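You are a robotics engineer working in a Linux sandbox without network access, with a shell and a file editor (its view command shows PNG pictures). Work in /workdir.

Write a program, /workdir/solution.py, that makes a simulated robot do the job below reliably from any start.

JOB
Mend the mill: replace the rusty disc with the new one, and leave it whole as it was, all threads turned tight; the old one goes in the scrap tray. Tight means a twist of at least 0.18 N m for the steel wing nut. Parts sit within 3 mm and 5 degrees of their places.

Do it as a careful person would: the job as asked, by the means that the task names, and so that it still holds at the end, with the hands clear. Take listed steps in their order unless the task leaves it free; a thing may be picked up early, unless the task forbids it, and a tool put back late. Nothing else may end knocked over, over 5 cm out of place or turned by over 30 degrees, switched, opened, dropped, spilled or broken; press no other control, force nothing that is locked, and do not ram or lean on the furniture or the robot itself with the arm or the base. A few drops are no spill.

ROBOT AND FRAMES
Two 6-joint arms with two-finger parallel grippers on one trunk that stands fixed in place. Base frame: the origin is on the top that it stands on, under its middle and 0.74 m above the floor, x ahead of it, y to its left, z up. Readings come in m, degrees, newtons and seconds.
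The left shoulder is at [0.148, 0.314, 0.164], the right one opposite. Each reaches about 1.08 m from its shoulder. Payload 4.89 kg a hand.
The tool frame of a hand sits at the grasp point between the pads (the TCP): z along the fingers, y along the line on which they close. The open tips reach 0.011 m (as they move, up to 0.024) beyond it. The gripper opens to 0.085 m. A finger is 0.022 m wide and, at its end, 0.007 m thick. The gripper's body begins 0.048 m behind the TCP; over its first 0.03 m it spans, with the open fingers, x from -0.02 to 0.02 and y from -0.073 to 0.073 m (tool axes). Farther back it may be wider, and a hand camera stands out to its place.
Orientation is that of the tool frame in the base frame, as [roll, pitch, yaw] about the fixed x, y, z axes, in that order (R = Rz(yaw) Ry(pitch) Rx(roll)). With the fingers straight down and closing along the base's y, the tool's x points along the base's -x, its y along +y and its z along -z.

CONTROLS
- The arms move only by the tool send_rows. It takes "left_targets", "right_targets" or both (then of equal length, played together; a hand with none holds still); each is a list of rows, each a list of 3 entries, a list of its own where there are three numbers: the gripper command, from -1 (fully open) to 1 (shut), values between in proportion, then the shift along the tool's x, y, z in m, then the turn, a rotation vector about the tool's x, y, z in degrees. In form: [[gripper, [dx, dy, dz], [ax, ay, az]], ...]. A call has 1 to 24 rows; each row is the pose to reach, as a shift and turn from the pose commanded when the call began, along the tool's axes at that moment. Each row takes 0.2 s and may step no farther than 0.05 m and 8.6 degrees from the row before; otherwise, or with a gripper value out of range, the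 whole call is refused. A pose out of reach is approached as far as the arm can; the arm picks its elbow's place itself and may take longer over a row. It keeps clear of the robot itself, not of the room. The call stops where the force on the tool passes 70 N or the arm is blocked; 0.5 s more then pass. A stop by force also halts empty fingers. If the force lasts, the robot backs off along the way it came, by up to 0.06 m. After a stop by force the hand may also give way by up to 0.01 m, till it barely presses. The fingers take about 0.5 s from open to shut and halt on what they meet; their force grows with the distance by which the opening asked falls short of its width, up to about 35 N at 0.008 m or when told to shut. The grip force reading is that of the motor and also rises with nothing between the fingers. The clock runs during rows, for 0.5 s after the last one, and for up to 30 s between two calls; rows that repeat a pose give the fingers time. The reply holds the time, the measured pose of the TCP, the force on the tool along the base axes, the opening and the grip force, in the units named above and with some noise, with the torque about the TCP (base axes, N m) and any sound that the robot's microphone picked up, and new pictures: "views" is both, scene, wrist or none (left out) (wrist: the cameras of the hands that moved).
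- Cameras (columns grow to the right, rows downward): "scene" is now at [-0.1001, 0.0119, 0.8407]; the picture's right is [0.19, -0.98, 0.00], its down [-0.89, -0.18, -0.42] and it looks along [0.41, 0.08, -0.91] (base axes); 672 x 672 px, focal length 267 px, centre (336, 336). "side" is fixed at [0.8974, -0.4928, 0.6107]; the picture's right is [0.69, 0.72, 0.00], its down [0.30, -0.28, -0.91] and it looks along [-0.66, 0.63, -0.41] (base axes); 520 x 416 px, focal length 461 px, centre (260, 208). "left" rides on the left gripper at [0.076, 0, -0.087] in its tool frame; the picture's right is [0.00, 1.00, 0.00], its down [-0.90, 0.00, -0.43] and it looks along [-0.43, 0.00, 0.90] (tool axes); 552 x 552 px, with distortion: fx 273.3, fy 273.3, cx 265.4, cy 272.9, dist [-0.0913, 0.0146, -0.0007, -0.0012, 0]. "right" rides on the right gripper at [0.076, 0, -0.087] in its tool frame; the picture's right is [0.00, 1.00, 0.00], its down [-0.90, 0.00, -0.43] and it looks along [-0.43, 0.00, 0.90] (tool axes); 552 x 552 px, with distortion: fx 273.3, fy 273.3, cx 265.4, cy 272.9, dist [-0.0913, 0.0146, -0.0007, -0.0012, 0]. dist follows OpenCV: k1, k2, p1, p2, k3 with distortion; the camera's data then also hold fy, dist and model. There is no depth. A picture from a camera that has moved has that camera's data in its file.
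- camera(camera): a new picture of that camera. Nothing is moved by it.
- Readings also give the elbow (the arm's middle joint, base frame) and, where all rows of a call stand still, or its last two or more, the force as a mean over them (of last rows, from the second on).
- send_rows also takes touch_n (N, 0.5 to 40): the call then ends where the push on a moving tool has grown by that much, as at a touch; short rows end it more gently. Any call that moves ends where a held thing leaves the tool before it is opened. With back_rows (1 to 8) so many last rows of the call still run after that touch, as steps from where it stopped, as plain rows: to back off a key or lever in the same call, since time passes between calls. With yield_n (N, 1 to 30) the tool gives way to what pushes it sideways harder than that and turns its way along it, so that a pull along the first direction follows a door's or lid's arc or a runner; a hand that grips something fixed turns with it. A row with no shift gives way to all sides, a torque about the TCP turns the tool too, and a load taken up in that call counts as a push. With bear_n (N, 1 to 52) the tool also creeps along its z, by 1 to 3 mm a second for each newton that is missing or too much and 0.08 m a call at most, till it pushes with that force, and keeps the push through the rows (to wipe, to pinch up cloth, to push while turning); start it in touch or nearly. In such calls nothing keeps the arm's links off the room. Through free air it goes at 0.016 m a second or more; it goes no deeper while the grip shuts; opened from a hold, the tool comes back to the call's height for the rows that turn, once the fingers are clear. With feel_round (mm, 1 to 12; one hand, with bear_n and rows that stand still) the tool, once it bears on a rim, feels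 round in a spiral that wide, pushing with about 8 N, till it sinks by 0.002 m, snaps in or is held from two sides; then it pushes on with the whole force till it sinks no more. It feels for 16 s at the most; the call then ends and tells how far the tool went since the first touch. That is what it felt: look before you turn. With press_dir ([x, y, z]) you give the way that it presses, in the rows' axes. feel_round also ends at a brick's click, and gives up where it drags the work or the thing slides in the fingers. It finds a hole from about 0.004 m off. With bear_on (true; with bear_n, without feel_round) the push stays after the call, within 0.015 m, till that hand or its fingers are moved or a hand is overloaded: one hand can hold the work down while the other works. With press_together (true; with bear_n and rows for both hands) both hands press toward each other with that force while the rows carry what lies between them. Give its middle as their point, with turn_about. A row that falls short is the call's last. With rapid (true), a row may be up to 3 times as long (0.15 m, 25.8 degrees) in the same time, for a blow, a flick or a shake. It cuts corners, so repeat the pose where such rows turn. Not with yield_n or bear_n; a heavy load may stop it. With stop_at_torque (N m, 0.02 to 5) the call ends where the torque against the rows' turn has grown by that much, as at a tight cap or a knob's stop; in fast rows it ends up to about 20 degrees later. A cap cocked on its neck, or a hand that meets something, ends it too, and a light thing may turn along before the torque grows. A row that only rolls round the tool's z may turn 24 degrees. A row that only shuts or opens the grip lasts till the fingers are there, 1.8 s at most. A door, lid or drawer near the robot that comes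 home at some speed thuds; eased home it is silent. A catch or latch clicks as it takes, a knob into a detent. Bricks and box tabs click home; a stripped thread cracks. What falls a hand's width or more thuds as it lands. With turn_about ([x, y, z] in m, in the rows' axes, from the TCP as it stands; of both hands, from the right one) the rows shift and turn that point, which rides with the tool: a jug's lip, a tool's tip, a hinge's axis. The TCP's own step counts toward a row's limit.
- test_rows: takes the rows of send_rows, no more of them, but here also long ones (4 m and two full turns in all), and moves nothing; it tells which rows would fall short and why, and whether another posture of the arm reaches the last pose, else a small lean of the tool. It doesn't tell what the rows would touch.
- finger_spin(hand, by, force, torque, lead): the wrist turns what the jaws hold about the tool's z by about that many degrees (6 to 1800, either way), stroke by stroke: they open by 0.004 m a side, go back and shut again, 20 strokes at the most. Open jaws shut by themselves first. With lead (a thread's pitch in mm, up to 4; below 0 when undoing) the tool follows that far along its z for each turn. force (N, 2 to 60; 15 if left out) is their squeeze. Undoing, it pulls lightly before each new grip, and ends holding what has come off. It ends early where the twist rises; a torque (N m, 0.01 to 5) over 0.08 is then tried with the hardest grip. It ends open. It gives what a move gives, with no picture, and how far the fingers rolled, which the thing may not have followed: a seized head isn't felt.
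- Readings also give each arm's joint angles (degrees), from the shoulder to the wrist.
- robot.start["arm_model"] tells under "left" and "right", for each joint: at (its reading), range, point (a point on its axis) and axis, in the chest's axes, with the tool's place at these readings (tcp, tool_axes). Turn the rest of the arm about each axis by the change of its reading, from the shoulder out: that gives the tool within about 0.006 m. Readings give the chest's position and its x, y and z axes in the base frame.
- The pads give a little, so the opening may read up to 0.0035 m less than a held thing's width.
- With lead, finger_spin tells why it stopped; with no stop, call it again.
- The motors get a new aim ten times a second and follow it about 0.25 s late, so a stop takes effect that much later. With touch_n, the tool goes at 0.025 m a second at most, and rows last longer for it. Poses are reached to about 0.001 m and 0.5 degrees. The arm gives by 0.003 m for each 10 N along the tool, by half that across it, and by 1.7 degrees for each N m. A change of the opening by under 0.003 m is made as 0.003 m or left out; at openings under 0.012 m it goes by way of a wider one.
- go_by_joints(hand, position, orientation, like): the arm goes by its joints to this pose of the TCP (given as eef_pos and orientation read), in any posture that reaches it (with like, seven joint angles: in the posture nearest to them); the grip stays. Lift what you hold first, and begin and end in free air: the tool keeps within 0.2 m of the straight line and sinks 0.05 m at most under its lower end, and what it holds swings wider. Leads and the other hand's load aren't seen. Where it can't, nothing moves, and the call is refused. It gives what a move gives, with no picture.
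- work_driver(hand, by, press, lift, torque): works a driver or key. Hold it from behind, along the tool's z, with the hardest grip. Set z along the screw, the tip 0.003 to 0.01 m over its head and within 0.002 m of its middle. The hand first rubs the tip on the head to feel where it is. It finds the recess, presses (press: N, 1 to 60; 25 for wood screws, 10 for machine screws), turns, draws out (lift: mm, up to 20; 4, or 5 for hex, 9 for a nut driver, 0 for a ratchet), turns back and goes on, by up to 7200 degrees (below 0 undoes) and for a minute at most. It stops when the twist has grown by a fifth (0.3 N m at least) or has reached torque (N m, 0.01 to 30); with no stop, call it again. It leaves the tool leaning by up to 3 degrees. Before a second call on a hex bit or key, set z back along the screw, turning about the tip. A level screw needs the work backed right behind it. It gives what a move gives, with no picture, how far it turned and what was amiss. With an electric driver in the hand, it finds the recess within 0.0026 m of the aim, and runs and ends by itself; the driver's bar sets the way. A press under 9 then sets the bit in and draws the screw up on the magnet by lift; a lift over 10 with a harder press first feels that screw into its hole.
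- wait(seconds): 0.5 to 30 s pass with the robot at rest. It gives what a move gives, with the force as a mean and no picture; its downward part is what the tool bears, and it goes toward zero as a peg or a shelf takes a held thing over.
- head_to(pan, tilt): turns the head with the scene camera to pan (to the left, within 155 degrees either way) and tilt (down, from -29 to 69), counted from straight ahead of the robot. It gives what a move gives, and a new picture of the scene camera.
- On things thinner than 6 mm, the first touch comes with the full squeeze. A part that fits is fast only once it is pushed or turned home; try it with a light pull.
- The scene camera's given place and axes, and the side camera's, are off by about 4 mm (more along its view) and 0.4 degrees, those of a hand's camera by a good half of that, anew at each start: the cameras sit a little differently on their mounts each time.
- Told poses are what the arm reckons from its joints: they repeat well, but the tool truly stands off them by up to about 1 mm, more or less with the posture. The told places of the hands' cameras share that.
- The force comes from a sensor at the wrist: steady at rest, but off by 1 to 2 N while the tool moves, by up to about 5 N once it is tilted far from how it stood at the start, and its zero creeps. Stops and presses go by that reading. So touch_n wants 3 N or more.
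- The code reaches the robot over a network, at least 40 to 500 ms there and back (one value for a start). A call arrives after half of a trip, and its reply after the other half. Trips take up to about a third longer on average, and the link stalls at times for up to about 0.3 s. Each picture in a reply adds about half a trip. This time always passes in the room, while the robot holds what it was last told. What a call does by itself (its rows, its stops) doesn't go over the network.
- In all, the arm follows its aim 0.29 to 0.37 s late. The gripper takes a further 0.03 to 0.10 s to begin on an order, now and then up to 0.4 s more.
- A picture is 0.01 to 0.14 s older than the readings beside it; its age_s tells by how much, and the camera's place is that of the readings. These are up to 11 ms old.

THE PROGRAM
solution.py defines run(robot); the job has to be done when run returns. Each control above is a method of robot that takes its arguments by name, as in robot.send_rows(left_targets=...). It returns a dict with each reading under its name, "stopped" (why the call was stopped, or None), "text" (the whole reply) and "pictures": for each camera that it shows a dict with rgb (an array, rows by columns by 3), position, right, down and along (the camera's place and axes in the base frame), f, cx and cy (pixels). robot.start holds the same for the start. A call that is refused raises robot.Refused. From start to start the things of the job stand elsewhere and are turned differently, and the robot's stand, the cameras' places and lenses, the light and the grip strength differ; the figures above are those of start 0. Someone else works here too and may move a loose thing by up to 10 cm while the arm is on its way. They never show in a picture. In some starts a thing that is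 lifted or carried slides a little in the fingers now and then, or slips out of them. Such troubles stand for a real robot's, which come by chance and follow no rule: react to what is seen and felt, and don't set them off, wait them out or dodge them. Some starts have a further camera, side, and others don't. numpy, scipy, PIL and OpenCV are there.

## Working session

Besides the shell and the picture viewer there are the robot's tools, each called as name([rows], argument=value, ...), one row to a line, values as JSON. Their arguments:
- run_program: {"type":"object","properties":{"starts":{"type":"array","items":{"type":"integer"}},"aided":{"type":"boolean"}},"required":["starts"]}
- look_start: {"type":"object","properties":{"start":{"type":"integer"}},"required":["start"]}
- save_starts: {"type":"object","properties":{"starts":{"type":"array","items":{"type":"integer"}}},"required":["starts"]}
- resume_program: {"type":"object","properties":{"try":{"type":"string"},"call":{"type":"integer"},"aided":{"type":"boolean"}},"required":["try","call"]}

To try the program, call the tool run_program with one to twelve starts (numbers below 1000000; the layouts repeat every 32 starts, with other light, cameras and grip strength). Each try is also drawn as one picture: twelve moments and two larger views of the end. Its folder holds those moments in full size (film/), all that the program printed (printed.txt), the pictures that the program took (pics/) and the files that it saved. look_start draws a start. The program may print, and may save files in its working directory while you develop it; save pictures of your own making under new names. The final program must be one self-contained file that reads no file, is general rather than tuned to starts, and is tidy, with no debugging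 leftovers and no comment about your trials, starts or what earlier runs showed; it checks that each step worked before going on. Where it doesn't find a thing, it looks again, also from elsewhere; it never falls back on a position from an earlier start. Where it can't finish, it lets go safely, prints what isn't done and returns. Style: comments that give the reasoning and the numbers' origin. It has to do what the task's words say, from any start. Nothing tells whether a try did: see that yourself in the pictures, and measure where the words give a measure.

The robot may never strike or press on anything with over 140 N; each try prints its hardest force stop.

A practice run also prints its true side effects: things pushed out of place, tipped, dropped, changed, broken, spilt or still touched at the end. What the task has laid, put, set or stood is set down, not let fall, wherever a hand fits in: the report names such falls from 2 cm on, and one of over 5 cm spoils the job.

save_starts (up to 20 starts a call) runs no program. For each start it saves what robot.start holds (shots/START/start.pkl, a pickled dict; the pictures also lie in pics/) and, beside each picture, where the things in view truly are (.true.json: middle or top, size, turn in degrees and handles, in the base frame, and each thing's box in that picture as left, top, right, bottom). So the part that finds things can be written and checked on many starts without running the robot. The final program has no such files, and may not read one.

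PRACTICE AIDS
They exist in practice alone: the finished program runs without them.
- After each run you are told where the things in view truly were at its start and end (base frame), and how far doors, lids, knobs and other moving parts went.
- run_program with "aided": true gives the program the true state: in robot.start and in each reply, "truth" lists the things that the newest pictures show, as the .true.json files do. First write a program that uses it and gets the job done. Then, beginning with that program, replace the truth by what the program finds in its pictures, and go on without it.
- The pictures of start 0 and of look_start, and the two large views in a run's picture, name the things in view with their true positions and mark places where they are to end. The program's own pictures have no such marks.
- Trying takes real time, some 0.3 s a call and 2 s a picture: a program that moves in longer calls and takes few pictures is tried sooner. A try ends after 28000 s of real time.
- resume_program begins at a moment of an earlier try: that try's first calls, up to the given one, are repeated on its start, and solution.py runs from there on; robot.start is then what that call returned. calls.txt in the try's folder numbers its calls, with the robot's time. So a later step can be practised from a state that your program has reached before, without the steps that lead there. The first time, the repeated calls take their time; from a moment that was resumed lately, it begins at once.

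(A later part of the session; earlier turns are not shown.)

```bash
cd /workdir; cat src/6_eyes.py
```

```text
# ---------------------------------------------------------------- looking
# Only the hands' cameras are used: the others may be blocked, and can't come near enough.

CELL = 0.005                  # the bench is mapped in squares of this size
TALL = 0.28                   # the leaflet is the tallest thing on it, with 0.265


def disk(size):
    return cv2.getStructuringElement(cv2.MORPH_ELLIPSE, (2 * round(size / CELL / 2) + 1,) * 2)


class Eyes:
    def __init__(self, link):
        self.link = link
        self.hand = self.mill = self.bench = None
        self.views = []                                # those of the survey

    def shoot(self, hand):
        picture = self.link.call("camera", camera=hand.name)["pictures"][hand.name]
        robot = np.vstack([post_balls(), *(h.arm.balls(h.joints, h.width) for h in self.link.hands.values())])
        return View(hand, picture, robot, self.link.shapes)

    def glance(self, hand, point):
        """Look towards a point from high up, in a room not known yet: the shoulder doesn't turn."""
        now = hand.joints
        postures = np.array(list(product([now[0]], [np.clip(now[1], -8, 4)], range(45, 96, 10), range(0, 181, 15),
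                                         range(30, 151, 15), range(-165, 166, 15))), float)
        cameras = hand.arm.tools(postures) @ CAMERA
        place, sight = cameras[:, :3, 3], (cameras @ turn(X, 11))[:, :3, 2]
        cost = (2 * norm(unit(point - place) - sight) + 2 * abs(place[:, 2] - 0.62)
                + norm((place - point)[:, :2]) + 0.2 * norm((postures - now) * SWEEP))
        room = hand.room()
        for goal in postures[np.argsort(cost)[:300]]:
            if (room(between(now, goal, 0.03)) > min(0.03, room(now)[0] - 0.003)).all():
                with suppress(NoRoom):
                    hand.travel(hand.arm.tools(goal)[0])
                    break
        self.views.append(self.shoot(hand))

    def look(self, point, distance, others=(), without=()):
        """A view of a point, with a clear line of sight and unlike some other views.

        The point is put 10 degrees above the picture's middle, as the fingers fill the bottom.
        """
        hand = self.hand
        cameras = np.array([pose(point) @ turn(Z, side) @ turn(Y, 180 + slant) @ turn(Z, roll) @ shift(z=-distance) @ turn(X, -10)
                            for slant, side in [(0, 0), *product((20, 38, 55), range(0, 360, 45))]
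                            for roll in range(0, 360, 30)])
        cameras = cameras[(cameras @ inverse(CAMERA))[:, 2, 3] > 0.08]     # above parts not found yet
        tools, parts = cameras @ inverse(CAMERA), np.linspace(0.15, 1, 18)
        sights = point + (cameras[:, None, :3, 3] - point) * parts[:, None]
        solids = post_solids() + hand.other.solids + self.link.solids(without=("room", *without))
        clear = (np.min([solid(sights) for solid in solids], 0) / (parts * distance)).min(1)
        cost = (0.1 * np.maximum(0.2 - clear, 0) + 0.006 * (1 + cameras[:, 2, 2]) + 0.002 * self.link.random.random(len(tools))
                + 0.004 * np.nan_to_num(norm((hand.arm.solve(tools) - hand.joints) * SWEEP)))
        for view in others:
            cost += 0.01 * np.maximum(1 - norm(twist(inverse(view.told) @ cameras)) / 120, 0)
            cost += 0.01 * np.maximum(1 - norm(cameras[:, :3, 2] - view.told[:3, 2]) / 0.6, 0)
        best, = hand.best([(index,) for index in range(len(tools))], lambda index: [tools[index]],
                          lambda index: cost[index], "look", enough=0.03, width=max(hand.width, hand.opening))
        hand.travel(tools[best])
        return self.shoot(hand)

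    def look_round(self, point, distance, count, without=()):
        """So many views of a point, or fewer where the hand can't get to them."""
        views = []
        for _ in range(count):
            with suppress(NoRoom):
                views.append(self.look(point, distance, views, without))
        return views

    # ---- the first survey

    def from_shoulders(self, points):
        return np.min([norm((points - hand.arm.shoulder)[..., :2]) for hand in self.link.hands.values()], 0)

    def survey(self):
        """Find the mill and map its bench; choose the working hand and park the other one."""
        link = self.link
        # Until it has been seen, all that is low counts as taken, but for the shoulders' own room.
        link.things["clutter"] = [lambda points: np.maximum(points[..., 2] - 0.3, 0.32 - self.from_shoulders(points))]
        for ahead, aside in ((0.12, 0.08), (0.25, 0.25), (0.1, -0.2), (0.45, 0)):
            for hand in link.hands.values():
                self.glance(hand, np.array([ahead, np.sign(hand.arm.shoulder[1]) * aside, 0]))
            quality, mill = self.spot_mill()
            if quality > SURE:
                break
        else:
            raise Trouble("the mill wasn't found")
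        self.set_mill(mill, aimed(carry(mill, (-SHAFT_HEIGHT, 0, MILL_INSET)), Z, mill[:3, 2]))

        # The arm on the emptier half of the bench does the work.
        crowd = self.map_bench()
        side = 1 if crowd[:, :crowd.shape[1] // 2].sum() > crowd[:, crowd.shape[1] // 2:].sum() else -1
        self.hand = max(link.hands.values(), key=lambda hand: side * hand.arm.shoulder @ self.bench[:3, 1])
        link.things["room"] = bench_solids(self.bench, side)
        self.park(self.hand.other)

        self.views.append(self.look(carry(self.bench, (-0.15, side * 0.17, 0)), 0.45))
        close = self.look_round(carry(mill, (0, 0, -0.03)), 0.22, 4, without=("mill", "yoke", "rusty disc"))
        if len(close) < 3:
            raise NoRoom("the mill can't be seen from near")
        self.views += close
        mill = self.measure_mill(close)
        self.set_mill(mill, aimed(carry(mill, (-SHAFT_HEIGHT, 0, MILL_INSET)), Z, mill[:3, 2]))
        moves = np.arange(-0.06, 0.06, MM)[:, None] * mill[:3, 2]
        self.bench = pose(moves[match(self.views[-5:], BENCH, self.bench, moves=moves).argmax()]) @ self.bench
        link.things["room"] = bench_solids(self.bench, side)
        link.over_bench = box(self.bench, (-BENCH_DEPTH, -BENCH_HALF, -1), (0, BENCH_HALF, 2))
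        self.map_bench()

    def spot_mill(self):
        """Match and pose of the mill in far views: first its hopper's rim, then the way it faces."""
        tiles = [shift(x, y, SHAFT_HEIGHT + HOPPER_TOP * MM) for x in np.arange(-0.4, 0.7, 0.08) for y in np.arange(-0.6, 0.61, 0.08)
                 if self.from_shoulders(np.array([x, y, 0])) > 0.15]
        whole = list(self.link.shapes)
        return max((best_fit(self.views, WHOLE_MILL, [mill_pose(*rim[:2, 3], heading) @ shift(z=HOPPER_BACK * MM)
                                                      for heading in range(0, 360, 4)], 0.008, 0.002, whole)
                    for _, rim in search(self.views, HOPPER_RIM, tiles, 0.04, 0.004)[:3]), key=lambda entry: entry[0])

    def measure_mill(self, views):
        """The mill's pose to a millimetre, and with it the way the camera really sits on the hand.

        A camera that is 5 mm off lets outlines catch on the wrong edges, hence the several starts.
        """
        hand, own, tries = views[0].hand, list(self.link.shapes), []
        for offset in (0 * Z, *np.eye(3), *-np.eye(3)):
            mill, hand.mount_error = self.mill, pose(0.005 * offset)
            for reaches in ((12, 10, 8, 6, 4, 3), (8, 6, 4, 3, 2), (4, 3, 2, 2, 2)):
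                _, mill = search(views, WHOLE_MILL, [mill @ turn(X, yaw) for yaw in range(-8, 9, 2)], 0.016, 0.002, own)[0]
                mill = fit(views, WHOLE_MILL, mill, own, WITH_MOUNT, reaches)
            tries.append((match(views, WHOLE_MILL, mill, own)[0], mill, hand.mount_error))
            if tries[-1][0] > 0.56:
                break
        quality, mill, hand.mount_error = max(tries, key=lambda entry: entry[0])
        if quality < 0.4:
            raise Trouble("the mill wasn't made out from near")
        return mill

    def set_mill(self, mill, bench):
        self.mill, self.bench = mill, bench
        self.link.record("mill", BARE_MILL, mill, mill_solids(mill))
        self.link.record("yoke", YOKE, mill, yoke_solids(mill, 0))
        self.link.things["studs"] = stud_solids(mill)
        DISC.record(self.link, "rusty disc", mill @ shift(z=DISC_HOME))

    def cells(self):
        xs, ys = np.arange(CELL / 2 - BENCH_DEPTH, 0, CELL), np.arange(CELL / 2 - BENCH_HALF, BENCH_HALF, CELL)
        return carry(self.bench, block(xs, ys, [0])).reshape(len(xs), len(ys), 3)

    def map_bench(self):
        """Take what is wider than a loose part and wasn't seen to be bare for a tall obstacle.

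        Bench and tray have far more red than blue, even in shadow; paper and steel have under
        half of that. Returns where something other than the yellow bench was seen.
        """
        cells = self.cells()
        seen, low, bare = np.zeros((3, *cells.shape[:2]), bool)
        for view in self.views:
            shown = view.shows(cells.reshape(-1, 3), margin=0.008).reshape(seen.shape)
            if shown.mean() > 0.05:
                logs = sample(view.logs, view.project(cells))
                tints = logs[..., :2] - logs[..., 2:]
                warm = tints > (0.62, 0.45) * np.percentile(tints[shown], 70, axis=0)
                seen, low, bare = seen | shown, low | shown & warm[..., 0], bare | shown & warm[..., 1]
        # What mill, post and shoulders hide is their own room.
        under_mill = capsule(*carry(self.mill, [(-SHAFT_HEIGHT, 0, z) for z in (-0.3, 0.03)]), 0.1)
        unknown = (under_mill(cells) > 0) & (norm(cells) > 0.12) & (self.from_shoulders(cells) > 0.3)
        taken = ~low & (seen | unknown) & (self.from_shoulders(cells) > 0.16)
        # Closing fills in where the bench shows through the open ends of the leaflet's tent.
        taken = cv2.morphologyEx(np.uint8(taken), cv2.MORPH_OPEN, disk(0.11), borderValue=0)
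        taken = cv2.morphologyEx(taken, cv2.MORPH_CLOSE, disk(0.12))
        apart = np.float32(ndimage.distance_transform_edt(1 - taken) * CELL - 0.025 if taken.any() else taken + 1)
        back, corner = inverse(self.bench), np.array([-BENCH_HALF, -BENCH_DEPTH])

        def clutter(points):
            flat = carry(back, points)[..., 1::-1] - corner
            inside = np.clip(flat, 0, (2 * BENCH_HALF, BENCH_DEPTH))
            return outside(sample(apart, inside / CELL) + norm(flat - inside), points[..., 2] - TALL)
        self.link.things["clutter"] = [clutter]
        return seen & ~bare

    def park(self, hand):
        """Stand an arm upright, its shoulder's housing towards the front edge."""
        postures = [([swing, lean, 30, 120, 125, 90],) for swing in range(-90, 121, 15) for lean in (0, -15)]
        posture, = hand.best(postures, hand.arm.tools,
                             lambda joints: 1e-5 * abs(joints[1]) - 0.01 * hand.arm.chain(joints)[1][0] @ self.bench[:3, 0],
                             "park the idle arm", width=hand.width)
        hand.travel(hand.arm.tools(posture)[0])

    # ---- loose things

    def in_tray(self, point):
        return "tray" in self.link.shapes and (abs(carry(inverse(self.link.frame("tray")), point)[:2]) < TRAY_SIZE / 2).all()

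    def floor(self, kind, point):
        """The height at which a thing rests there: on the bench, in the tray or, for a nut, on a disc."""
        discs = [frame for shape, frame in self.link.shapes.values()
                 if kind is NUT and shape is DISC.shape and upright(frame) and norm((frame[:3, 3] - point)[:2]) < 0.036]
        return discs[0][2, 3] + DISC_THICK if discs else TRAY_FLOOR * (kind is not TRAY and self.in_tray(point))

    def credit(self, views, name, kind, frame):
        """The proof of a thing, less what speaks against it.

        Bolts, prints and the tray's corners can look like a nut, but round a real one over nine
        tenths of the ground are plain, and it is clearly greyer than that ground.
        """
        if kind is not TRAY and self.link.elbow_room(carry(frame, kind.shape.middle), [name, "clutter"]) < 0:
            return 0
        if kind is not NUT and red(views, frame) == (name == "new disc"):
            return 0
        plain, greyer = setting(views, kind.shape, frame, [name])
        return (proof(views, kind.shape, frame, [name]) + 0.8 * (plain - (0.93 if kind is NUT else 0.85))
                + 0.7 * min(greyer - 0.3, 0) * (kind is NUT))

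    def resting(self, views, name, kind, point, reach):
        """Credit and frame of a thing that rests within reach of a point, or leans on another there."""
        ground = pose((*point[:2], self.floor(kind, point)))
        _, frame = best_fit(views, kind.shape, [ground @ rest for rest in kind.rests], reach, reach / 12, [name])
        credit = self.credit(views, name, kind, frame)
        if len(views) > 1 and credit < kind.proven:
            frame = fit(views, kind.shape, frame, [name], LEANING, (8, 6, 4, 3, 2, 2))
            credit = self.credit(views, name, kind, frame) - 0.05       # with more freedom, more fits by chance
        return credit, frame

    def spot(self, view, name, kind):
        """The best guess at a thing in one view: tried where the bench shows edges that nothing known explains."""
        cells, size = self.cells()[1:-1, 1:-1] + 0.01 * Z, round(2 * kind.radius / CELL)
        shown = view.shows(cells.reshape(-1, 3), [name], margin=0.004).reshape(cells.shape[:2])
        edges = cv2.blur(np.float32(view.grain[..., 0] > 0.7), (3, 3))
        busy = sample(edges, view.project(cells)) * shown * (self.link.things["clutter"][0](cells) > -0.015)
        busy = ndimage.gaussian_filter(busy, size / 3, mode="constant")
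        peaks = (busy == ndimage.maximum_filter(busy, size)) & (busy > 0.02)
        return max((self.resting([view], name, kind, point, 0.008 + kind.radius / 2)
                    for point in cells[peaks][np.argsort(-busy[peaks])[:8]]), key=lambda entry: entry[0], default=(0, None))

    def tour(self, near):
        """Views of the bench, at first round a point and then farther afield, each place twice."""
        places = sorted(carry(self.bench, block((-0.13, -0.38), (-0.32, -0.11, 0.11, 0.32), [0])), key=lambda p: norm(p - near))
        seen = [[] for _ in range(len(places) + 1)]
        for index in (0, 0, 0, *range(1, len(seen)), 0, *range(1, len(seen))):
            with suppress(NoRoom):
                seen[index].append(self.look([near, *places][index], 0.38 if index else 0.3, seen[index]))
                yield seen[index][-1]

    def find(self, name, kind):
        """Find a loose thing on the bench, put it on record and give its frame.

        It is looked for where it is on record, or else in the survey's views, and then on a tour.
        """
        distance, near, views = 0.18 + kind.radius, carry(self.mill, (-SHAFT_HEIGHT, 0, 0)), self.views
        if name in self.link.shapes:
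            frame = self.link.frame(name)
            near = carry(frame, kind.shape.middle) * (1, 1, 0)
            views = self.look_round(near, distance, 1, [name])
            seen = fit(views, kind.shape, frame, [name]) if views else frame
            # A part that hasn't moved is known better from where the fingers left it.
            if (views and not mounted(frame) and self.credit(views, name, kind, seen) > kind.proven
                    and norm(seen[:3, 3] - frame[:3, 3]) < 2 * MM and (kind is DISC or norm(twist(inverse(frame) @ seen)) < 8)):
                return frame
        for view in chain(views, self.tour(near)):
            quality, frame = self.spot(view, name, kind)
            if quality > 0.1:
                point = carry(frame, kind.shape.middle)
                close = self.look_round(point, distance, 2, [name])
                quality, frame = self.resting(close or [view], name, kind, point, 0.008 + kind.radius / 4)
                if quality > kind.proven:
                    kind.record(self.link, name, frame)
                    return frame
        raise Trouble(f"the {name} can't be found")

    def on_axis(self, name, kind, home, farthest):
        """How far out from home a part sits on its stud or shaft, and by what angle it is turned.

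        None if it isn't on record there, or isn't seen there.
        """
        if name not in self.link.shapes or not mounted(self.link.frame(name)):
            return None
        outs, angles, views = np.arange(-2 * MM, farthest, MM / 2), range(0, kind.period, 10), []
        for count in range(1, 5):
            views.append(self.look(carry(home, kind.shape.middle), 0.16 + kind.radius, views, [name]))
            scores = np.array([match(views, kind.shape, home @ turn(Z, angle), [name], outs[:, None] * home[:3, 2])
                               for angle in angles])
            if count > 1 and scores.max() > SURE:
                angle, out = np.unravel_index(scores.argmax(), scores.shape)
                return max(outs[out], 0), angles[angle]
        return None


def mounted(frame):
    """Whether a part's frame is up on the mill rather than on the bench."""
    return frame[2, 3] > SHAFT_HEIGHT / 2


def red(views, frame):
    """Whether a disc, or the tray's floor, is red rather than grey or yellow like the bench."""
    points = carry(frame, np.array(ring(28, 9, 0, 16) + ring(10, 42, 0, 16))[:, :3] * MM)
    logs = np.vstack([sample(view.logs, view.project(points)) for view in views])
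    return np.median(logs[:, 0] - logs[:, 1]) > 0.36        # rust gives about 0.5, steel 0.1
```

```bash
cd /workdir; sed -n 1,290p src/7_job.py
```

```text
# ---------------------------------------------------------------- handling parts

LIFT = 0.01                   # a part is raised this far before it is drawn away
PAD_CORNERS = [(x, 0, tip_reach(0.035)) for x in (-0.011, 0.011)]


def backed(tool, by=0.04):
    return tool @ shift(z=-by)


def raised(tool, by):
    return shift(z=by) @ tool


def pinch_way(tool):
    return [backed(tool), tool, backed(raised(tool, LIFT), 0.02)]


class Handler:
    """Takes parts, sets them down, and gets them back when they have slipped or been moved."""

    def __init__(self, robot):
        self.link = Link(robot)
        self.eyes = Eyes(self.link)
        self.holds = {}                                # part -> its side hold, in which it goes on and off the mill
        self.held = None                               # name, kind and hold of what was pinched last

    @property
    def hand(self):
        return self.eyes.hand

    def reach(self, tool, opening, name, by=0.04):
        """Bring the open fingers round something, along their length."""
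        hand = self.hand
        hand.travel(backed(tool, by), opening)
        if hand.line(tool, 0.01, touch_n=8):
            hand.line(backed(tool, by))
            raise Trouble(f"the fingers met something on their way to the {name}")

    def clasp(self, name, gauge):
        """Shut the fingers on something that thick (None: any), and let the arm follow it sideways."""
        hand, opening = self.hand, self.hand.opening
        hand.grip(0)
        if hand.width < 2.5 * MM or (gauge and abs(hand.width - gauge) > 0.002 + gauge / 10):
            self.let_go(opening)
            raise Trouble(f"the fingers missed the {name}")
        hand.line(hand.aim @ shift(y=(inverse(hand.aim) @ hand.pose)[1, 3]))

    def let_go(self, opening):
        self.held = self.hand.load = None
        self.hand.grip(opening)
        self.hand.line(backed(self.hand.aim))

    def take(self, name, kind, frame, hold, opening, gauge, sink=0):
        self.reach(frame @ hold, opening, name)
        if sink:
            self.hand.move(-sink * Z)
        self.clasp(name, gauge)
        self.held, self.hand.load = (name, kind, hold), kind.load(hold)

    def pick_up(self, name, *how):
        self.take(name, *how)
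        self.link.forget(name)
        self.hand.move(LIFT * Z, 0.005)

    def place(self, name):
        return (self.link.frame(name) if name in self.link.shapes else self.hand.pose)[:3, 3]

    def spots(self, name, insets, berth):
        """Frames on the bare bench, x towards its front edge, each with the room round it.

        The one where the part is now has had its chance.
        """
        frames = np.array([self.eyes.bench @ shift(-inset, along, 0) for inset in insets for along in np.arange(-0.5, 0.51, 0.02)])
        gaps = self.link.elbow_room(frames[:, :3, 3], [name])
        return [(frame, gap) for frame, gap in zip(frames, gaps)
                if gap > berth and not self.eyes.in_tray(frame[:3, 3]) and norm(frame[:3, 3] - self.place(name)) > 0.018]

    def edge_goals(self, name, kind):
        """Pairs of frame and cost where a part can stand to be taken in its side hold.

        In that hold the camera is below the bench's top, so it has to hang beyond the edge, which
        allows 90 mm at most. Spots are filled from the robot's middle outwards.
        """
        frames = [spot @ turn(Z, yaw) for spot, _ in self.spots(name, (0.09, 0.075, 0.06), kind.radius + 0.025)
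                  for yaw in (0, -15, 15, -30, 30)]
        gaps = self.hand.gaps([self.side_way(name, frame) for frame in frames], kind.opening, [name])
        goals = [(frame, 0.03 * abs(frame[1, 3]) + 0.1 * (inverse(self.eyes.bench) @ frame)[0, 3] - min(gap, 0.012))
                 for frame, gap in zip(frames, gaps) if gap > 0.003]
        return sorted(goals, key=lambda goal: goal[1])[:60]

    def open_goals(self, name, kind, attitude=np.eye(4)):
        """The same for spots with room all round, where a part is turned any way about the upright."""
        spots = [(spot, 0.03 * norm(spot[:3, 3] - self.place(name)) + 0.02 * abs(spot[1, 3]) - 0.2 * min(gap, 0.12))
                 for spot, gap in self.spots(name, (0.08, 0.14, 0.2, 0.26, 0.32), kind.radius + 0.03)[::2]]
        return [(spot @ turn(Z, yaw) @ attitude, cost)
                for spot, cost in sorted(spots, key=lambda spot: spot[1])[:30] for yaw in range(0, 360, 30)]

    def handy(self, name, goals, pinch):
        """Those of some goals where the part could be taken by several of some pinches."""
        holds = [hold for hold, _ in sorted(pinch.holds, key=lambda entry: entry[1])[:12]]
        gaps = self.hand.gaps([pinch_way(goal @ hold) for goal, _ in goals for hold in holds], pinch.opening, [name])
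        counts = (gaps.reshape(len(goals), len(holds)) > 0).sum(1)
        return [(goal, cost - 0.001 * count) for (goal, cost), count in zip(goals, counts) if count > 1]

    def side_way(self, name, frame):
        tool = frame @ self.holds[name]
        return [backed(tool), tool, raised(tool, 0.03)]

    def landing(self, name, kind, hold, opening, goals, tips=(0, 10, 20, 30)):
        """The best of some goals for a part held so: its frame, the tool's pose and the opening.

        Where the hand can't get low enough, the part is set on its edge and settles by itself. A
        pad's corner may be the first to touch, if by no more than 3 mm.
        """
        tools = {tip: kind.tipped(hold, tip) @ hold for tip in tips}
        drops = {tip: max(-carry(tool, PAD_CORNERS)[:, 2].min(), 0) for tip, tool in tools.items()}

        def way(frame, tip, _):
            tool = raised(frame @ tools[tip], drops[tip] + 0.002)
            return [raised(tool, 0.033), tool, backed(tool)]
        frame, tip, _ = self.hand.best([(frame, tip, cost) for frame, cost in goals for tip in tips if drops[tip] < 0.003],
                                       way, lambda frame, tip, cost: cost + 0.0006 * tip + 3 * drops[tip],
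                                       f"set down the {name}", width=opening, without=[name], low=True)
        return frame, raised(frame @ tools[tip], drops[tip]), opening

    def first_landing(self, name, kind, hold, opening, goals):
        """A landing at one of some goals, or else on the open bench."""
        with suppress(NoRoom):
            return self.landing(name, kind, hold, opening, goals)
        return self.landing(name, kind, hold, opening, self.open_goals(name, kind))

    def set_down(self, frame, tool, opening):
        """Carry what is held to a landing and lower it until it is felt to stand."""
        hand, (name, kind, _) = self.hand, self.held
        hand.travel(raised(tool, 0.035))
        felt = hand.line(raised(tool, 0.006), 3 * MM, touch_n=5) or hand.line(raised(tool, -0.02), 0.8 * MM, touch_n=3.5)
        if not felt or hand.pose[2, 3] > tool[2, 3] + 0.02:
            hand.line(raised(tool, 0.035))
            raise Trouble(f"the {name} wasn't felt to stand")
        kind.record(self.link, name, frame)
        self.let_go(opening)

    def transfer(self, name, kind, goals):
        """Move a part from where it rests to one of some goals.

        If no pinch serves for that, the part is brought a step nearer: stood up on the open bench,
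        or shifted there as it lies.
        """
        hand, frame = self.hand, self.link.frame(name)
        exact, rough = pinches(kind, frame)

        def plans():
            yield exact, [(goal @ spin, cost) for goal, cost in goals for spin in kind.turns]
            yield exact, self.open_goals(name, kind)
            shifted = self.open_goals(name, kind, pose(carry(frame, kind.shape.middle) * (-1, -1, 0)) @ kind.grounded(frame))
            yield rough, self.handy(name, shifted, exact), [0]
            yield rough, shifted, [0]
        for pinch, *where in plans():
            for hold, _ in hand.choices(pinch.holds, lambda hold, _: pinch_way(frame @ hold), lambda _, cost: cost,
                                        pinch.opening, [name], low=True):
                try:
                    landing = self.landing(name, kind, hold, pinch.opening, *where)
                except NoRoom:
                    continue
                self.pick_up(name, kind, frame, hold, pinch.opening, pinch.gauge, pinch.sink)
                hand.line(backed(hand.aim, 0.02))
                return self.set_down(*landing)
        raise NoRoom(f"the {name} lies out of the fingers' reach")

    def ready(self, name, kind):
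        """See to it that a part stands where its side hold can take it; gives its frame for that."""
        for _ in range(6):
            frame = self.eyes.find(name, kind)
            for frame, in self.hand.choices([(frame @ spin,) for spin in kind.turns if upright(frame)],
                                            lambda frame: self.side_way(name, frame), lambda frame: 0,
                                            kind.opening, [name], least=0.002):
                return frame
            self.transfer(name, kind, self.edge_goals(name, kind))
        raise Trouble(f"the {name} can't be stood ready")

    def free_hand(self):
        """After trouble, set down what is still held, or note where it slipped."""
        if self.held is None:
            return
        name, kind, hold = self.held
        if self.hand.load is not None:
            self.link.forget(name)
            opening = max(kind.opening, self.hand.width + 0.012)
            return self.set_down(*self.first_landing(name, kind, hold, opening, self.edge_goals(name, kind)))
        self.held = None
        if name not in self.link.shapes:
            kind.record(self.link, name, pose((self.hand.pose @ inverse(hold))[:3, 3] * (1, 1, 0)))


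# ---------------------------------------------------------------- the job
# The camera post stands right before the mill, so no hand can face a nut squarely. A hand
# from above turns it like a pawl instead: one open finger pushes the upper wing over, the other
# pushes it down and round, half a turn for each loop. The points (mm from the stud: the second
# finger's inner face across, the tips up) come from a plane contact model and leave 3 mm of
# play all round; the third number is how far from upright the wing has been pushed by then.
PAWL_WIDTH, WING_HEIGHT = 0.034, 0.0215                # the pads' middle is so far out that they clear the hub
STROKES = ([(-10.5, -14, -25), (-15, 0, -25), (-18, 5, -25), (-21, 9, -25), (-25, 10, -20),
            (-33, 12, 15), (-42, 10, 48), (-48, 7, 68), (-50, 8, 70)],
           [(-46, 11, 70), (-28, 13.5, 70), (-10, 14.5, 70), (-7, 11, 70), (-11, 2, 92),
            (-10.5, -10, 140), (-9, -17, 155)])
FIRST_FREE = (3, 2)           # the point of each stroke that can be reached straight from above
# Open fingers give too much for the last degrees, so shut ones do those: from the side or from
# above, as the wings stand. Their pushing edge goes round the stud at 12.5 mm. Each entry gives the
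# wing's angle that suits best, where that edge is from the fingers' middle, and its points.
POKES = ((10, -6.5, [(17.5, 5, -45), (10, 10.5, -25), (0, 12.5, 9), (-6.3, 10.8, 39), (-10.8, 6.3, 69), (-11.7, 4.3, 79)]),
         (85, 6.5, [(-7.5, 19, 30), (-10, 6, 75), (-11.5, 0, 96), (-10.8, -6.3, 129), (-8, -10, 150)]))
TIGHT = 0.30                  # N m: well over the 0.18 asked, as the reading is good to 0.05
NUTS = {"first nut": 1, "second nut": -1}              # and the side of the shaft that each is on


def finely(rows, angles):
    """The TCP's places along some rows, 0.3 mm apart, and an angle for each."""
    places = np.array(rows)[:, :3, 3]
    lengths = np.r_[0, np.cumsum(norm(np.diff(places, axis=0)))]
    marks = np.arange(0, lengths[-1], 0.3 * MM)
    return np.column_stack([np.interp(marks, lengths, values) for values in places.T]), np.interp(marks, lengths, angles)


class Job(Handler):
    def __init__(self, robot):
        super().__init__(robot)
        self.seats = {}                                # part -> its frame on the mill in the side hold
        self.slide = 0.0                               # how far the yoke is out
        self.last_sleeve = 0

    def on_mill(self, side, out, lean=0):
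        return self.eyes.mill @ shift(0, side * STUD, out) @ turn(Z, lean)

    @property
    def outward(self):
        return self.eyes.mill[:3, 2]

    def lean_of(self, name):
        return twist(inverse(self.eyes.mill) @ self.seats[name])[2]

    # ---- getting ready

    def prepare(self):
        """Find everything, and make sure before a nut is touched that all parts can be handled."""
        self.eyes.survey()
        for name, side in NUTS.items():
            NUT.record(self.link, name, self.on_mill(side, 0))
        self.eyes.find("tray", TRAY)
        self.eyes.find("new disc", DISC)
        for name, side in NUTS.items():
            self.choose_hold(name, NUT, side, THREAD, product((75, 79, 83), range(-45, 46, 5), (0.017, 0.012, 0.007)), [name])
        self.link.things["open yoke"] = yoke_solids(self.eyes.mill, YOKE_OUT)
        try:
            self.choose_hold("new disc", DISC, 0, DISC_HOME, product(range(66, 79, 2), range(-24, 25, 4), (0.013, 0.009)),
                             ["rusty disc", "yoke", *NUTS])
        finally:
            self.link.forget("open yoke")
        self.holds["rusty disc"], self.seats["rusty disc"] = self.holds["new disc"], self.seats["new disc"]

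    def way_off(self, kind, tool):
        """From a part's seat to where it is off its stud or shaft, and from there into the open."""
        off = pose(self.outward * (DISC_OUT if kind is DISC else NUT_OFF - THREAD)) @ tool
        return off, raised(off, 0.06) if kind is DISC else backed(off)

    def choose_hold(self, name, kind, side, out, options, without):
        """Of some tilts, leans and depths, choose the side hold for a part: deep and steep if can be."""
        def way(tilt, lean, depth):
            tool = self.on_mill(side, out, lean) @ side_hold(tilt, kind.pad_height, depth)
            off, clear = self.way_off(kind, tool)
            return [backed(tool), tool, off, (off + clear) / 2, clear]
        tilt, lean, depth = self.hand.best(list(options), way, lambda tilt, lean, depth: 1e-4 * abs(lean) + 3e-4 * tilt - 0.4 * depth,
                                           f"handle the {name}", width=[kind.opening] * 2 + [kind.gauge] * 3, without=without)
        self.holds[name], self.seats[name] = side_hold(tilt, kind.pad_height, depth), self.on_mill(side, out, lean)

    # ---- off the mill and on again

    def take_off(self, name, kind, landing, out=0):
        """Draw a part off its stud or shaft, where it sits so far out from its seat, and set it down."""
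        hand, hold = self.hand, self.holds[name]
        self.take(name, kind, pose(out * self.outward) @ self.seats[name], hold, kind.opening, kind.gauge)
        # The fingers have centred on it, which tells its seat better than the pictures did.
        self.seats[name] = pose(-out * self.outward) @ hand.aim @ inverse(hold)
        start, (off, clear) = hand.aim, self.way_off(kind, self.seats[name] @ hold)
        if hand.line(off, 3 * MM, touch_n=14) or hand.line(clear, 5 * MM, touch_n=10):
            if norm(hand.aim[:3, 3] - start[:3, 3]) < norm(off[:3, 3] - start[:3, 3]) - 2 * MM:
                self.let_go(kind.opening)
            raise Trouble(f"the {name} doesn't come free")
        self.link.forget(name)
        self.set_down(*landing)
```

```bash
cd /workdir; sed -n 291,560p src/7_job.py
```

```text
    def put_on(self, name, kind, sag=0):
        """Fetch a part and push it onto its stud or shaft, as far as its seat."""
        hand, hold = self.hand, self.holds[name]
        self.pick_up(name, kind, self.ready(name, kind), hold, kind.opening, kind.gauge)
        hand.move((0.03 - LIFT) * Z)
        home = raised(self.seats[name] @ hold, sag)
        off, clear = self.way_off(kind, home)

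        def short():
            return (hand.pose[:3, 3] - home[:3, 3]) @ self.outward > 0.0035
        hand.travel(clear)
        if not hand.line(off, 5 * MM, touch_n=6):
            kind.record(self.link, name, self.seats[name])
            hand.line(pose(-0.004 * self.outward) @ home, 1.5 * MM, touch_n=6)
            if short():
                hand.send([hand.aim] * 3, bear_n=8, feel_round=4, press_dir=(-self.outward @ hand.aim[:3, :3]).tolist())
            if not short():
                return self.let_go(kind.opening)
            hand.move(self.outward * ((off[:3, 3] - hand.aim[:3, 3]) @ self.outward), 3 * MM)
        hand.line(clear)
        raise Trouble(f"the {name} doesn't go on")

    # ---- the nuts

    def pawl(self, side, way, lean, out, points):
        """Tool poses for points of the strokes; way is 1 to undo, and the nut is so far out."""
        tool = side_hold(90, WING_HEIGHT, tip_reach(0) - tip_reach(PAWL_WIDTH))
        return [self.on_mill(side, place, lean) @ shift(up * MM, -way * (across * MM + PAWL_WIDTH / 2), 0) @ tool
                for (across, up, _), place in zip(points, np.broadcast_to(out, len(points)))]

    def enter_pawl(self, name, way, out, wings):
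        """Lower the fingers beside wings that stand at that angle.

        Gives the lean about the stud that keeps the loop best clear, and the stroke that is next.
        """
        side = NUTS[name]

        def poses(lean):
            loop = [p for place in (0, THREAD) for p in self.pawl(side, way, lean, place, STROKES[0] + STROKES[1])]
            return loop + [backed(loop[-1], 0.06)]
        lean, = self.hand.best([(lean,) for lean in range(-30, 31, 5)], poses, lambda lean: 1e-4 * abs(lean),
                               f"turn the {name}", width=PAWL_WIDTH, without=[name])
        stroke = int((way * (wings - lean) + 30) % 180 > 100)
        self.reach(self.pawl(side, way, lean, out, STROKES[stroke])[FIRST_FREE[stroke]], PAWL_WIDTH, name, 0.03)
        return lean, stroke

    def unscrew(self, name, out, wings):
        """Turn a nut off its thread and leave its wings standing as the side hold needs them."""
        hand, side = self.hand, NUTS[name]
        lean, stroke = self.enter_pawl(name, 1, out, wings)
        points = STROKES[stroke][FIRST_FREE[stroke]:] + STROKES[1 - stroke]
        if hand.send(self.pawl(side, 1, lean, out, points), touch_n=35):
            hand.line(backed(hand.aim))
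            raise Trouble(f"the {name} doesn't turn")
        loop = STROKES[stroke] + STROKES[1 - stroke]
        places = np.arange(min(out, THREAD - 0.001) + 0.0005, THREAD + 0.0001, 0.0005)
        rows = [p for place in places for p in self.pawl(side, 1, lean, place, loop)]
        # The last loop leaves the wings just short of the pinch, which so turns the nut on, not back.
        angles = [angle + 180 * (stroke and index >= len(STROKES[1])) for index, (_, _, angle) in enumerate(loop)]
        end = angles[0] + (self.lean_of(name) - lean - 10 - angles[0]) % 180
        points = [point for point, angle in zip(loop, angles) if angle <= end]
        points.append([np.interp(end, angles, values) for values in zip(*loop)])
        hand.send(rows + self.pawl(side, 1, lean, THREAD, points))
        hand.line(backed(hand.aim))

    def remove_nut(self, name):
        """Take a nut off, if it is on its stud, and stand it on the bench."""
        seen = self.eyes.on_axis(name, NUT, self.on_mill(NUTS[name], 0), 0.013)
        if seen is not None:
            landing = self.first_landing(name, NUT, self.holds[name], NUT.opening, self.edge_goals(name, NUT))
            self.unscrew(name, max(seen[0] - 0.002, 0), seen[1])       # spare turns do no harm
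            self.take_off(name, NUT, landing, max(seen[0] - THREAD, 0))

    def undo_nut(self, name):
        self.remove_nut(name)
        self.ready(name, NUT)

    def run_down(self, name, wings, done):
        """Turn a nut on, with so many strokes done, until it is felt to seat.

        Gives the wings' angle and the strokes done by then. 24 run it down its thread. Each also
        draws it inwards, in case it hangs short of the thread's beginning.
        """
        hand, side = self.hand, NUTS[name]
        lean, stroke = self.enter_pawl(name, -1, max(THREAD * (1 - done / 24), 0), wings)
        points = np.array(STROKES[stroke][FIRST_FREE[stroke]:])
        for count in range(done, 44):
            outs = THREAD * (1 - count / 24) - 0.0025 * (points[:, 2] - points[0, 2]) / 90
            rows = self.pawl(side, -1, lean, np.maximum(outs, 0), points)
            if hand.send(rows, touch_n=10):
                way, angles = finely(rows, points[:, 2])
                wings = lean - angles[np.argmin(norm(way - hand.pose[:3, 3]))] + 5     # the finger has given a little
                hand.line(backed(pose(hand.pose[:3, 3], hand.aim[:3, :3])))
                return wings, count + 1
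            stroke = 1 - stroke
            points = np.array(STROKES[stroke])
        hand.line(backed(hand.aim))
        raise Trouble(f"the {name} doesn't catch its thread")

    def press_wing(self, nut, edge, way, rest):
        """Creep on along a way until the nut is tight; False if the way ends first.

        The twist is the force at the wrist times its lever, which is taken to end at the fingers'
        pushing edge (given in the tool frame), the least that it can be. The arm gives by some
        millimetres meanwhile, so it is steered back onto the way.
        """
        hand, torque = self.hand, 0.0
        for _ in range(40):
            at = int(np.argmin(norm(way - hand.pose[:3, 3])))
            if at >= len(way) - 4:
                return False
            step = (unit(way[at + 4] - way[at]) * np.interp(torque, (0, TIGHT), (2.5 * MM, 0.8 * MM))
                    + 0.8 * (way[at] - hand.pose[:3, 3]))
            force = (hand.force(pose(step) @ hand.aim) - rest) @ nut[:3, :3]
            torque = np.cross(carry(inverse(nut) @ hand.pose, edge), force)[2]
            if torque > TIGHT or norm(force) > 50:
                break
        return torque > TIGHT

    def poke(self, name, wings):
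        """Push on a wing that stands at about that angle. Gives its new angle, or None once the nut is tight."""
        hand, side = self.hand, NUTS[name]

        def poses(lean, _, edge, points):
            return [self.on_mill(side, 0, lean) @ shift(up * MM, (across - edge) * MM, 0) @ side_hold(90, WING_HEIGHT, 0)
                    for across, up, _ in points]

        def amiss(lean, best, *_):
            return abs((lean - wings - best + 90) % 180 - 90)
        hand.grip(0)
        lean, _, edge, points = how = hand.best(
            [(lean, *poke) for lean in range(-40, 41, 5) for poke in POKES if amiss(lean, *poke) < 45],
            lambda *how: [backed(poses(*how)[0], 0.03), *poses(*how)[:4], poses(*how)[-1]],
            lambda *how: 5e-6 * amiss(*how) ** 2 + 1e-4 * abs(how[0]), f"tighten the {name}", width=0, without=[name, "studs"])
        rows = poses(*how)
        self.reach(rows[0], 0, name, 0.03)
        rest, (way, angles) = hand.force(hand.aim), finely(rows, [angle for _, _, angle in points])
        tight = (hand.send(rows[1:], touch_n=5)
                 and self.press_wing(self.on_mill(side, 0), (0, -edge * MM, tip_reach(0)), way, rest))
        at = int(np.argmin(norm(way - hand.pose[:3, 3])))
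        hand.line(pose(way[max(at - 6, 0)], hand.aim[:3, :3]))
        hand.line(backed(hand.aim))
        return None if tight else lean - angles[at]

    def tighten(self, name):
        wings, strokes = self.lean_of(name), 0
        for _ in range(4):
            wings, strokes = self.run_down(name, wings, strokes)
            wings = self.poke(name, wings)
            if wings is None and strokes > 18:
                return NUT.record(self.link, name, self.on_mill(NUTS[name], 0))
            if wings is None:
                break
        raise Trouble(f"the {name} jams on its way down")

    def fit_nut(self, name):
        self.remove_nut(name)                          # a try that failed may have left it half on
        # It was pinched while it hung askew on the stud's tip, too low by its play.
        self.put_on(name, NUT, sag=0.0015)
        self.tighten(name)
        seen = self.eyes.on_axis(name, NUT, self.on_mill(NUTS[name], 0), 0.013)
        if seen is not None and seen[0] > 0.0025:
            raise Trouble(f"the {name} is tight, but not down on the yoke")

    # ---- the yoke and the discs

    def slide_yoke(self, goal):
        """Slide the yoke along its studs by a sleeve, between the bar and the disc."""
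        hand = self.hand

        def tool(side, tilt, lean, slide):
            return self.on_mill(side, slide, lean) @ side_hold(tilt, -0.024, 0.011)

        def poses(*grasp):
            return [backed(tool(*grasp, self.slide)), tool(*grasp, self.slide), tool(*grasp, goal), backed(tool(*grasp, goal))]
        # Pushed off its middle it may wedge like a drawer; then the other sleeve is tried.
        grasp = hand.best(list(product((-1, 1), (75, 85), (-15, 0, 15))), poses,
                          lambda side, tilt, lean: 2e-4 * abs(lean) - 1e-4 * tilt + 0.01 * (side == self.last_sleeve),
                          "slide the yoke", width=0.03, without=["yoke", "studs"])
        self.reach(tool(*grasp, self.slide), 0.03, "yoke")
        self.clasp("yoke", 0.0155)
        start = hand.pose[:3, 3]
        stopped = hand.move(self.outward * ((goal or -0.008) - self.slide), 3 * MM, touch_n=16)
        self.slide += (hand.pose[:3, 3] - start) @ self.outward
        there = abs(self.slide - goal) < 0.0025 if goal else stopped and self.slide < 0.003
        self.slide, self.last_sleeve = (goal, 0) if there else (max(self.slide, 0), grasp[0])
        self.link.record("yoke", YOKE, self.on_mill(0, self.slide), yoke_solids(self.eyes.mill, self.slide))
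        self.let_go(0.03)
        if not there:
            raise Trouble("the yoke sticks on its studs")

    def remove_disc(self, name, goals):
        """Draw a disc, if it is on the shaft, and set it down at one of some goals if can be."""
        seen = self.eyes.on_axis(name, DISC, self.on_mill(0, DISC_HOME), 0.03)
        if seen is not None:
            landing = self.first_landing(name, DISC, self.holds[name], DISC.opening, goals())
            self.take_off(name, DISC, landing, seen[0] if seen[0] > 0.0025 else 0)
            self.seats["new disc"] = self.seats[name]

    def scrap_disc(self):
        def tray():
            return [(self.eyes.find("tray", TRAY) @ shift(z=TRAY_FLOOR), 0)]
        self.remove_disc("rusty disc", lambda: [(goal @ spin, cost) for goal, cost in tray() for spin in DISC.turns])
        for _ in range(4):
            goals = tray()
            if self.eyes.in_tray(carry(self.eyes.find("rusty disc", DISC), DISC.shape.middle)):
                return
            self.transfer("rusty disc", DISC, goals)
        raise Trouble("the rusty disc doesn't get into the tray")

    def fit_disc(self):
        self.remove_disc("new disc", lambda: self.edge_goals("new disc", DISC))
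        self.put_on("new disc", DISC)

    # ---- all of it

    def steps(self):
        return [("find the mill, the new disc and the tray", self.prepare),
                ("stand the new disc ready", lambda: self.ready("new disc", DISC)),
                *((f"take off the {name}", partial(self.undo_nut, name)) for name in NUTS),
                ("draw the yoke back", partial(self.slide_yoke, YOKE_OUT)),
                ("lay the rusty disc in the tray", self.scrap_disc),
                ("put the new disc on the shaft", self.fit_disc),
                ("push the yoke home", partial(self.slide_yoke, 0)),
                *((f"screw the {name} on tight", partial(self.fit_nut, name)) for name in NUTS)]

    def persist(self, step):
        """Tells whether a step got done within a few tries. Each begins by looking how things stand.

        A slip is no fault of the way that was chosen, so it counts for little.
        """
        failures = 0
        while failures < 6:
            self.link.doubt = 0.003 * int(failures)
            try:
                self.free_hand()
                step()
                return True
            except Trouble as trouble:
                print(f"Trouble: {trouble}.")
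                failures += 0.25 if isinstance(trouble, Slip) else 1
        return False

    def stand_clear(self):
        """Leave the hand empty and above everything."""
        hand = self.hand
        if hand is None:
            return
        with suppress(Trouble):
            self.free_hand()
        with suppress(Trouble):
            if hand.load is not None:                  # no landing was found: lower it onto what is below
                hand.move(-hand.pose[2, 3] * Z, 0.004, touch_n=5)
                self.let_go(hand.width + 0.012)
            self.eyes.look(carry(self.eyes.mill, (0, 0, 0)), 0.35)


def run(robot):
    job = Job(robot)
    steps = job.steps()
    while steps and job.persist(steps[0][1]):
        del steps[0]
    job.stand_clear()
    print("Not done: " + "; ".join(what for what, _ in steps) + "." if steps else "The mill is mended.")
```

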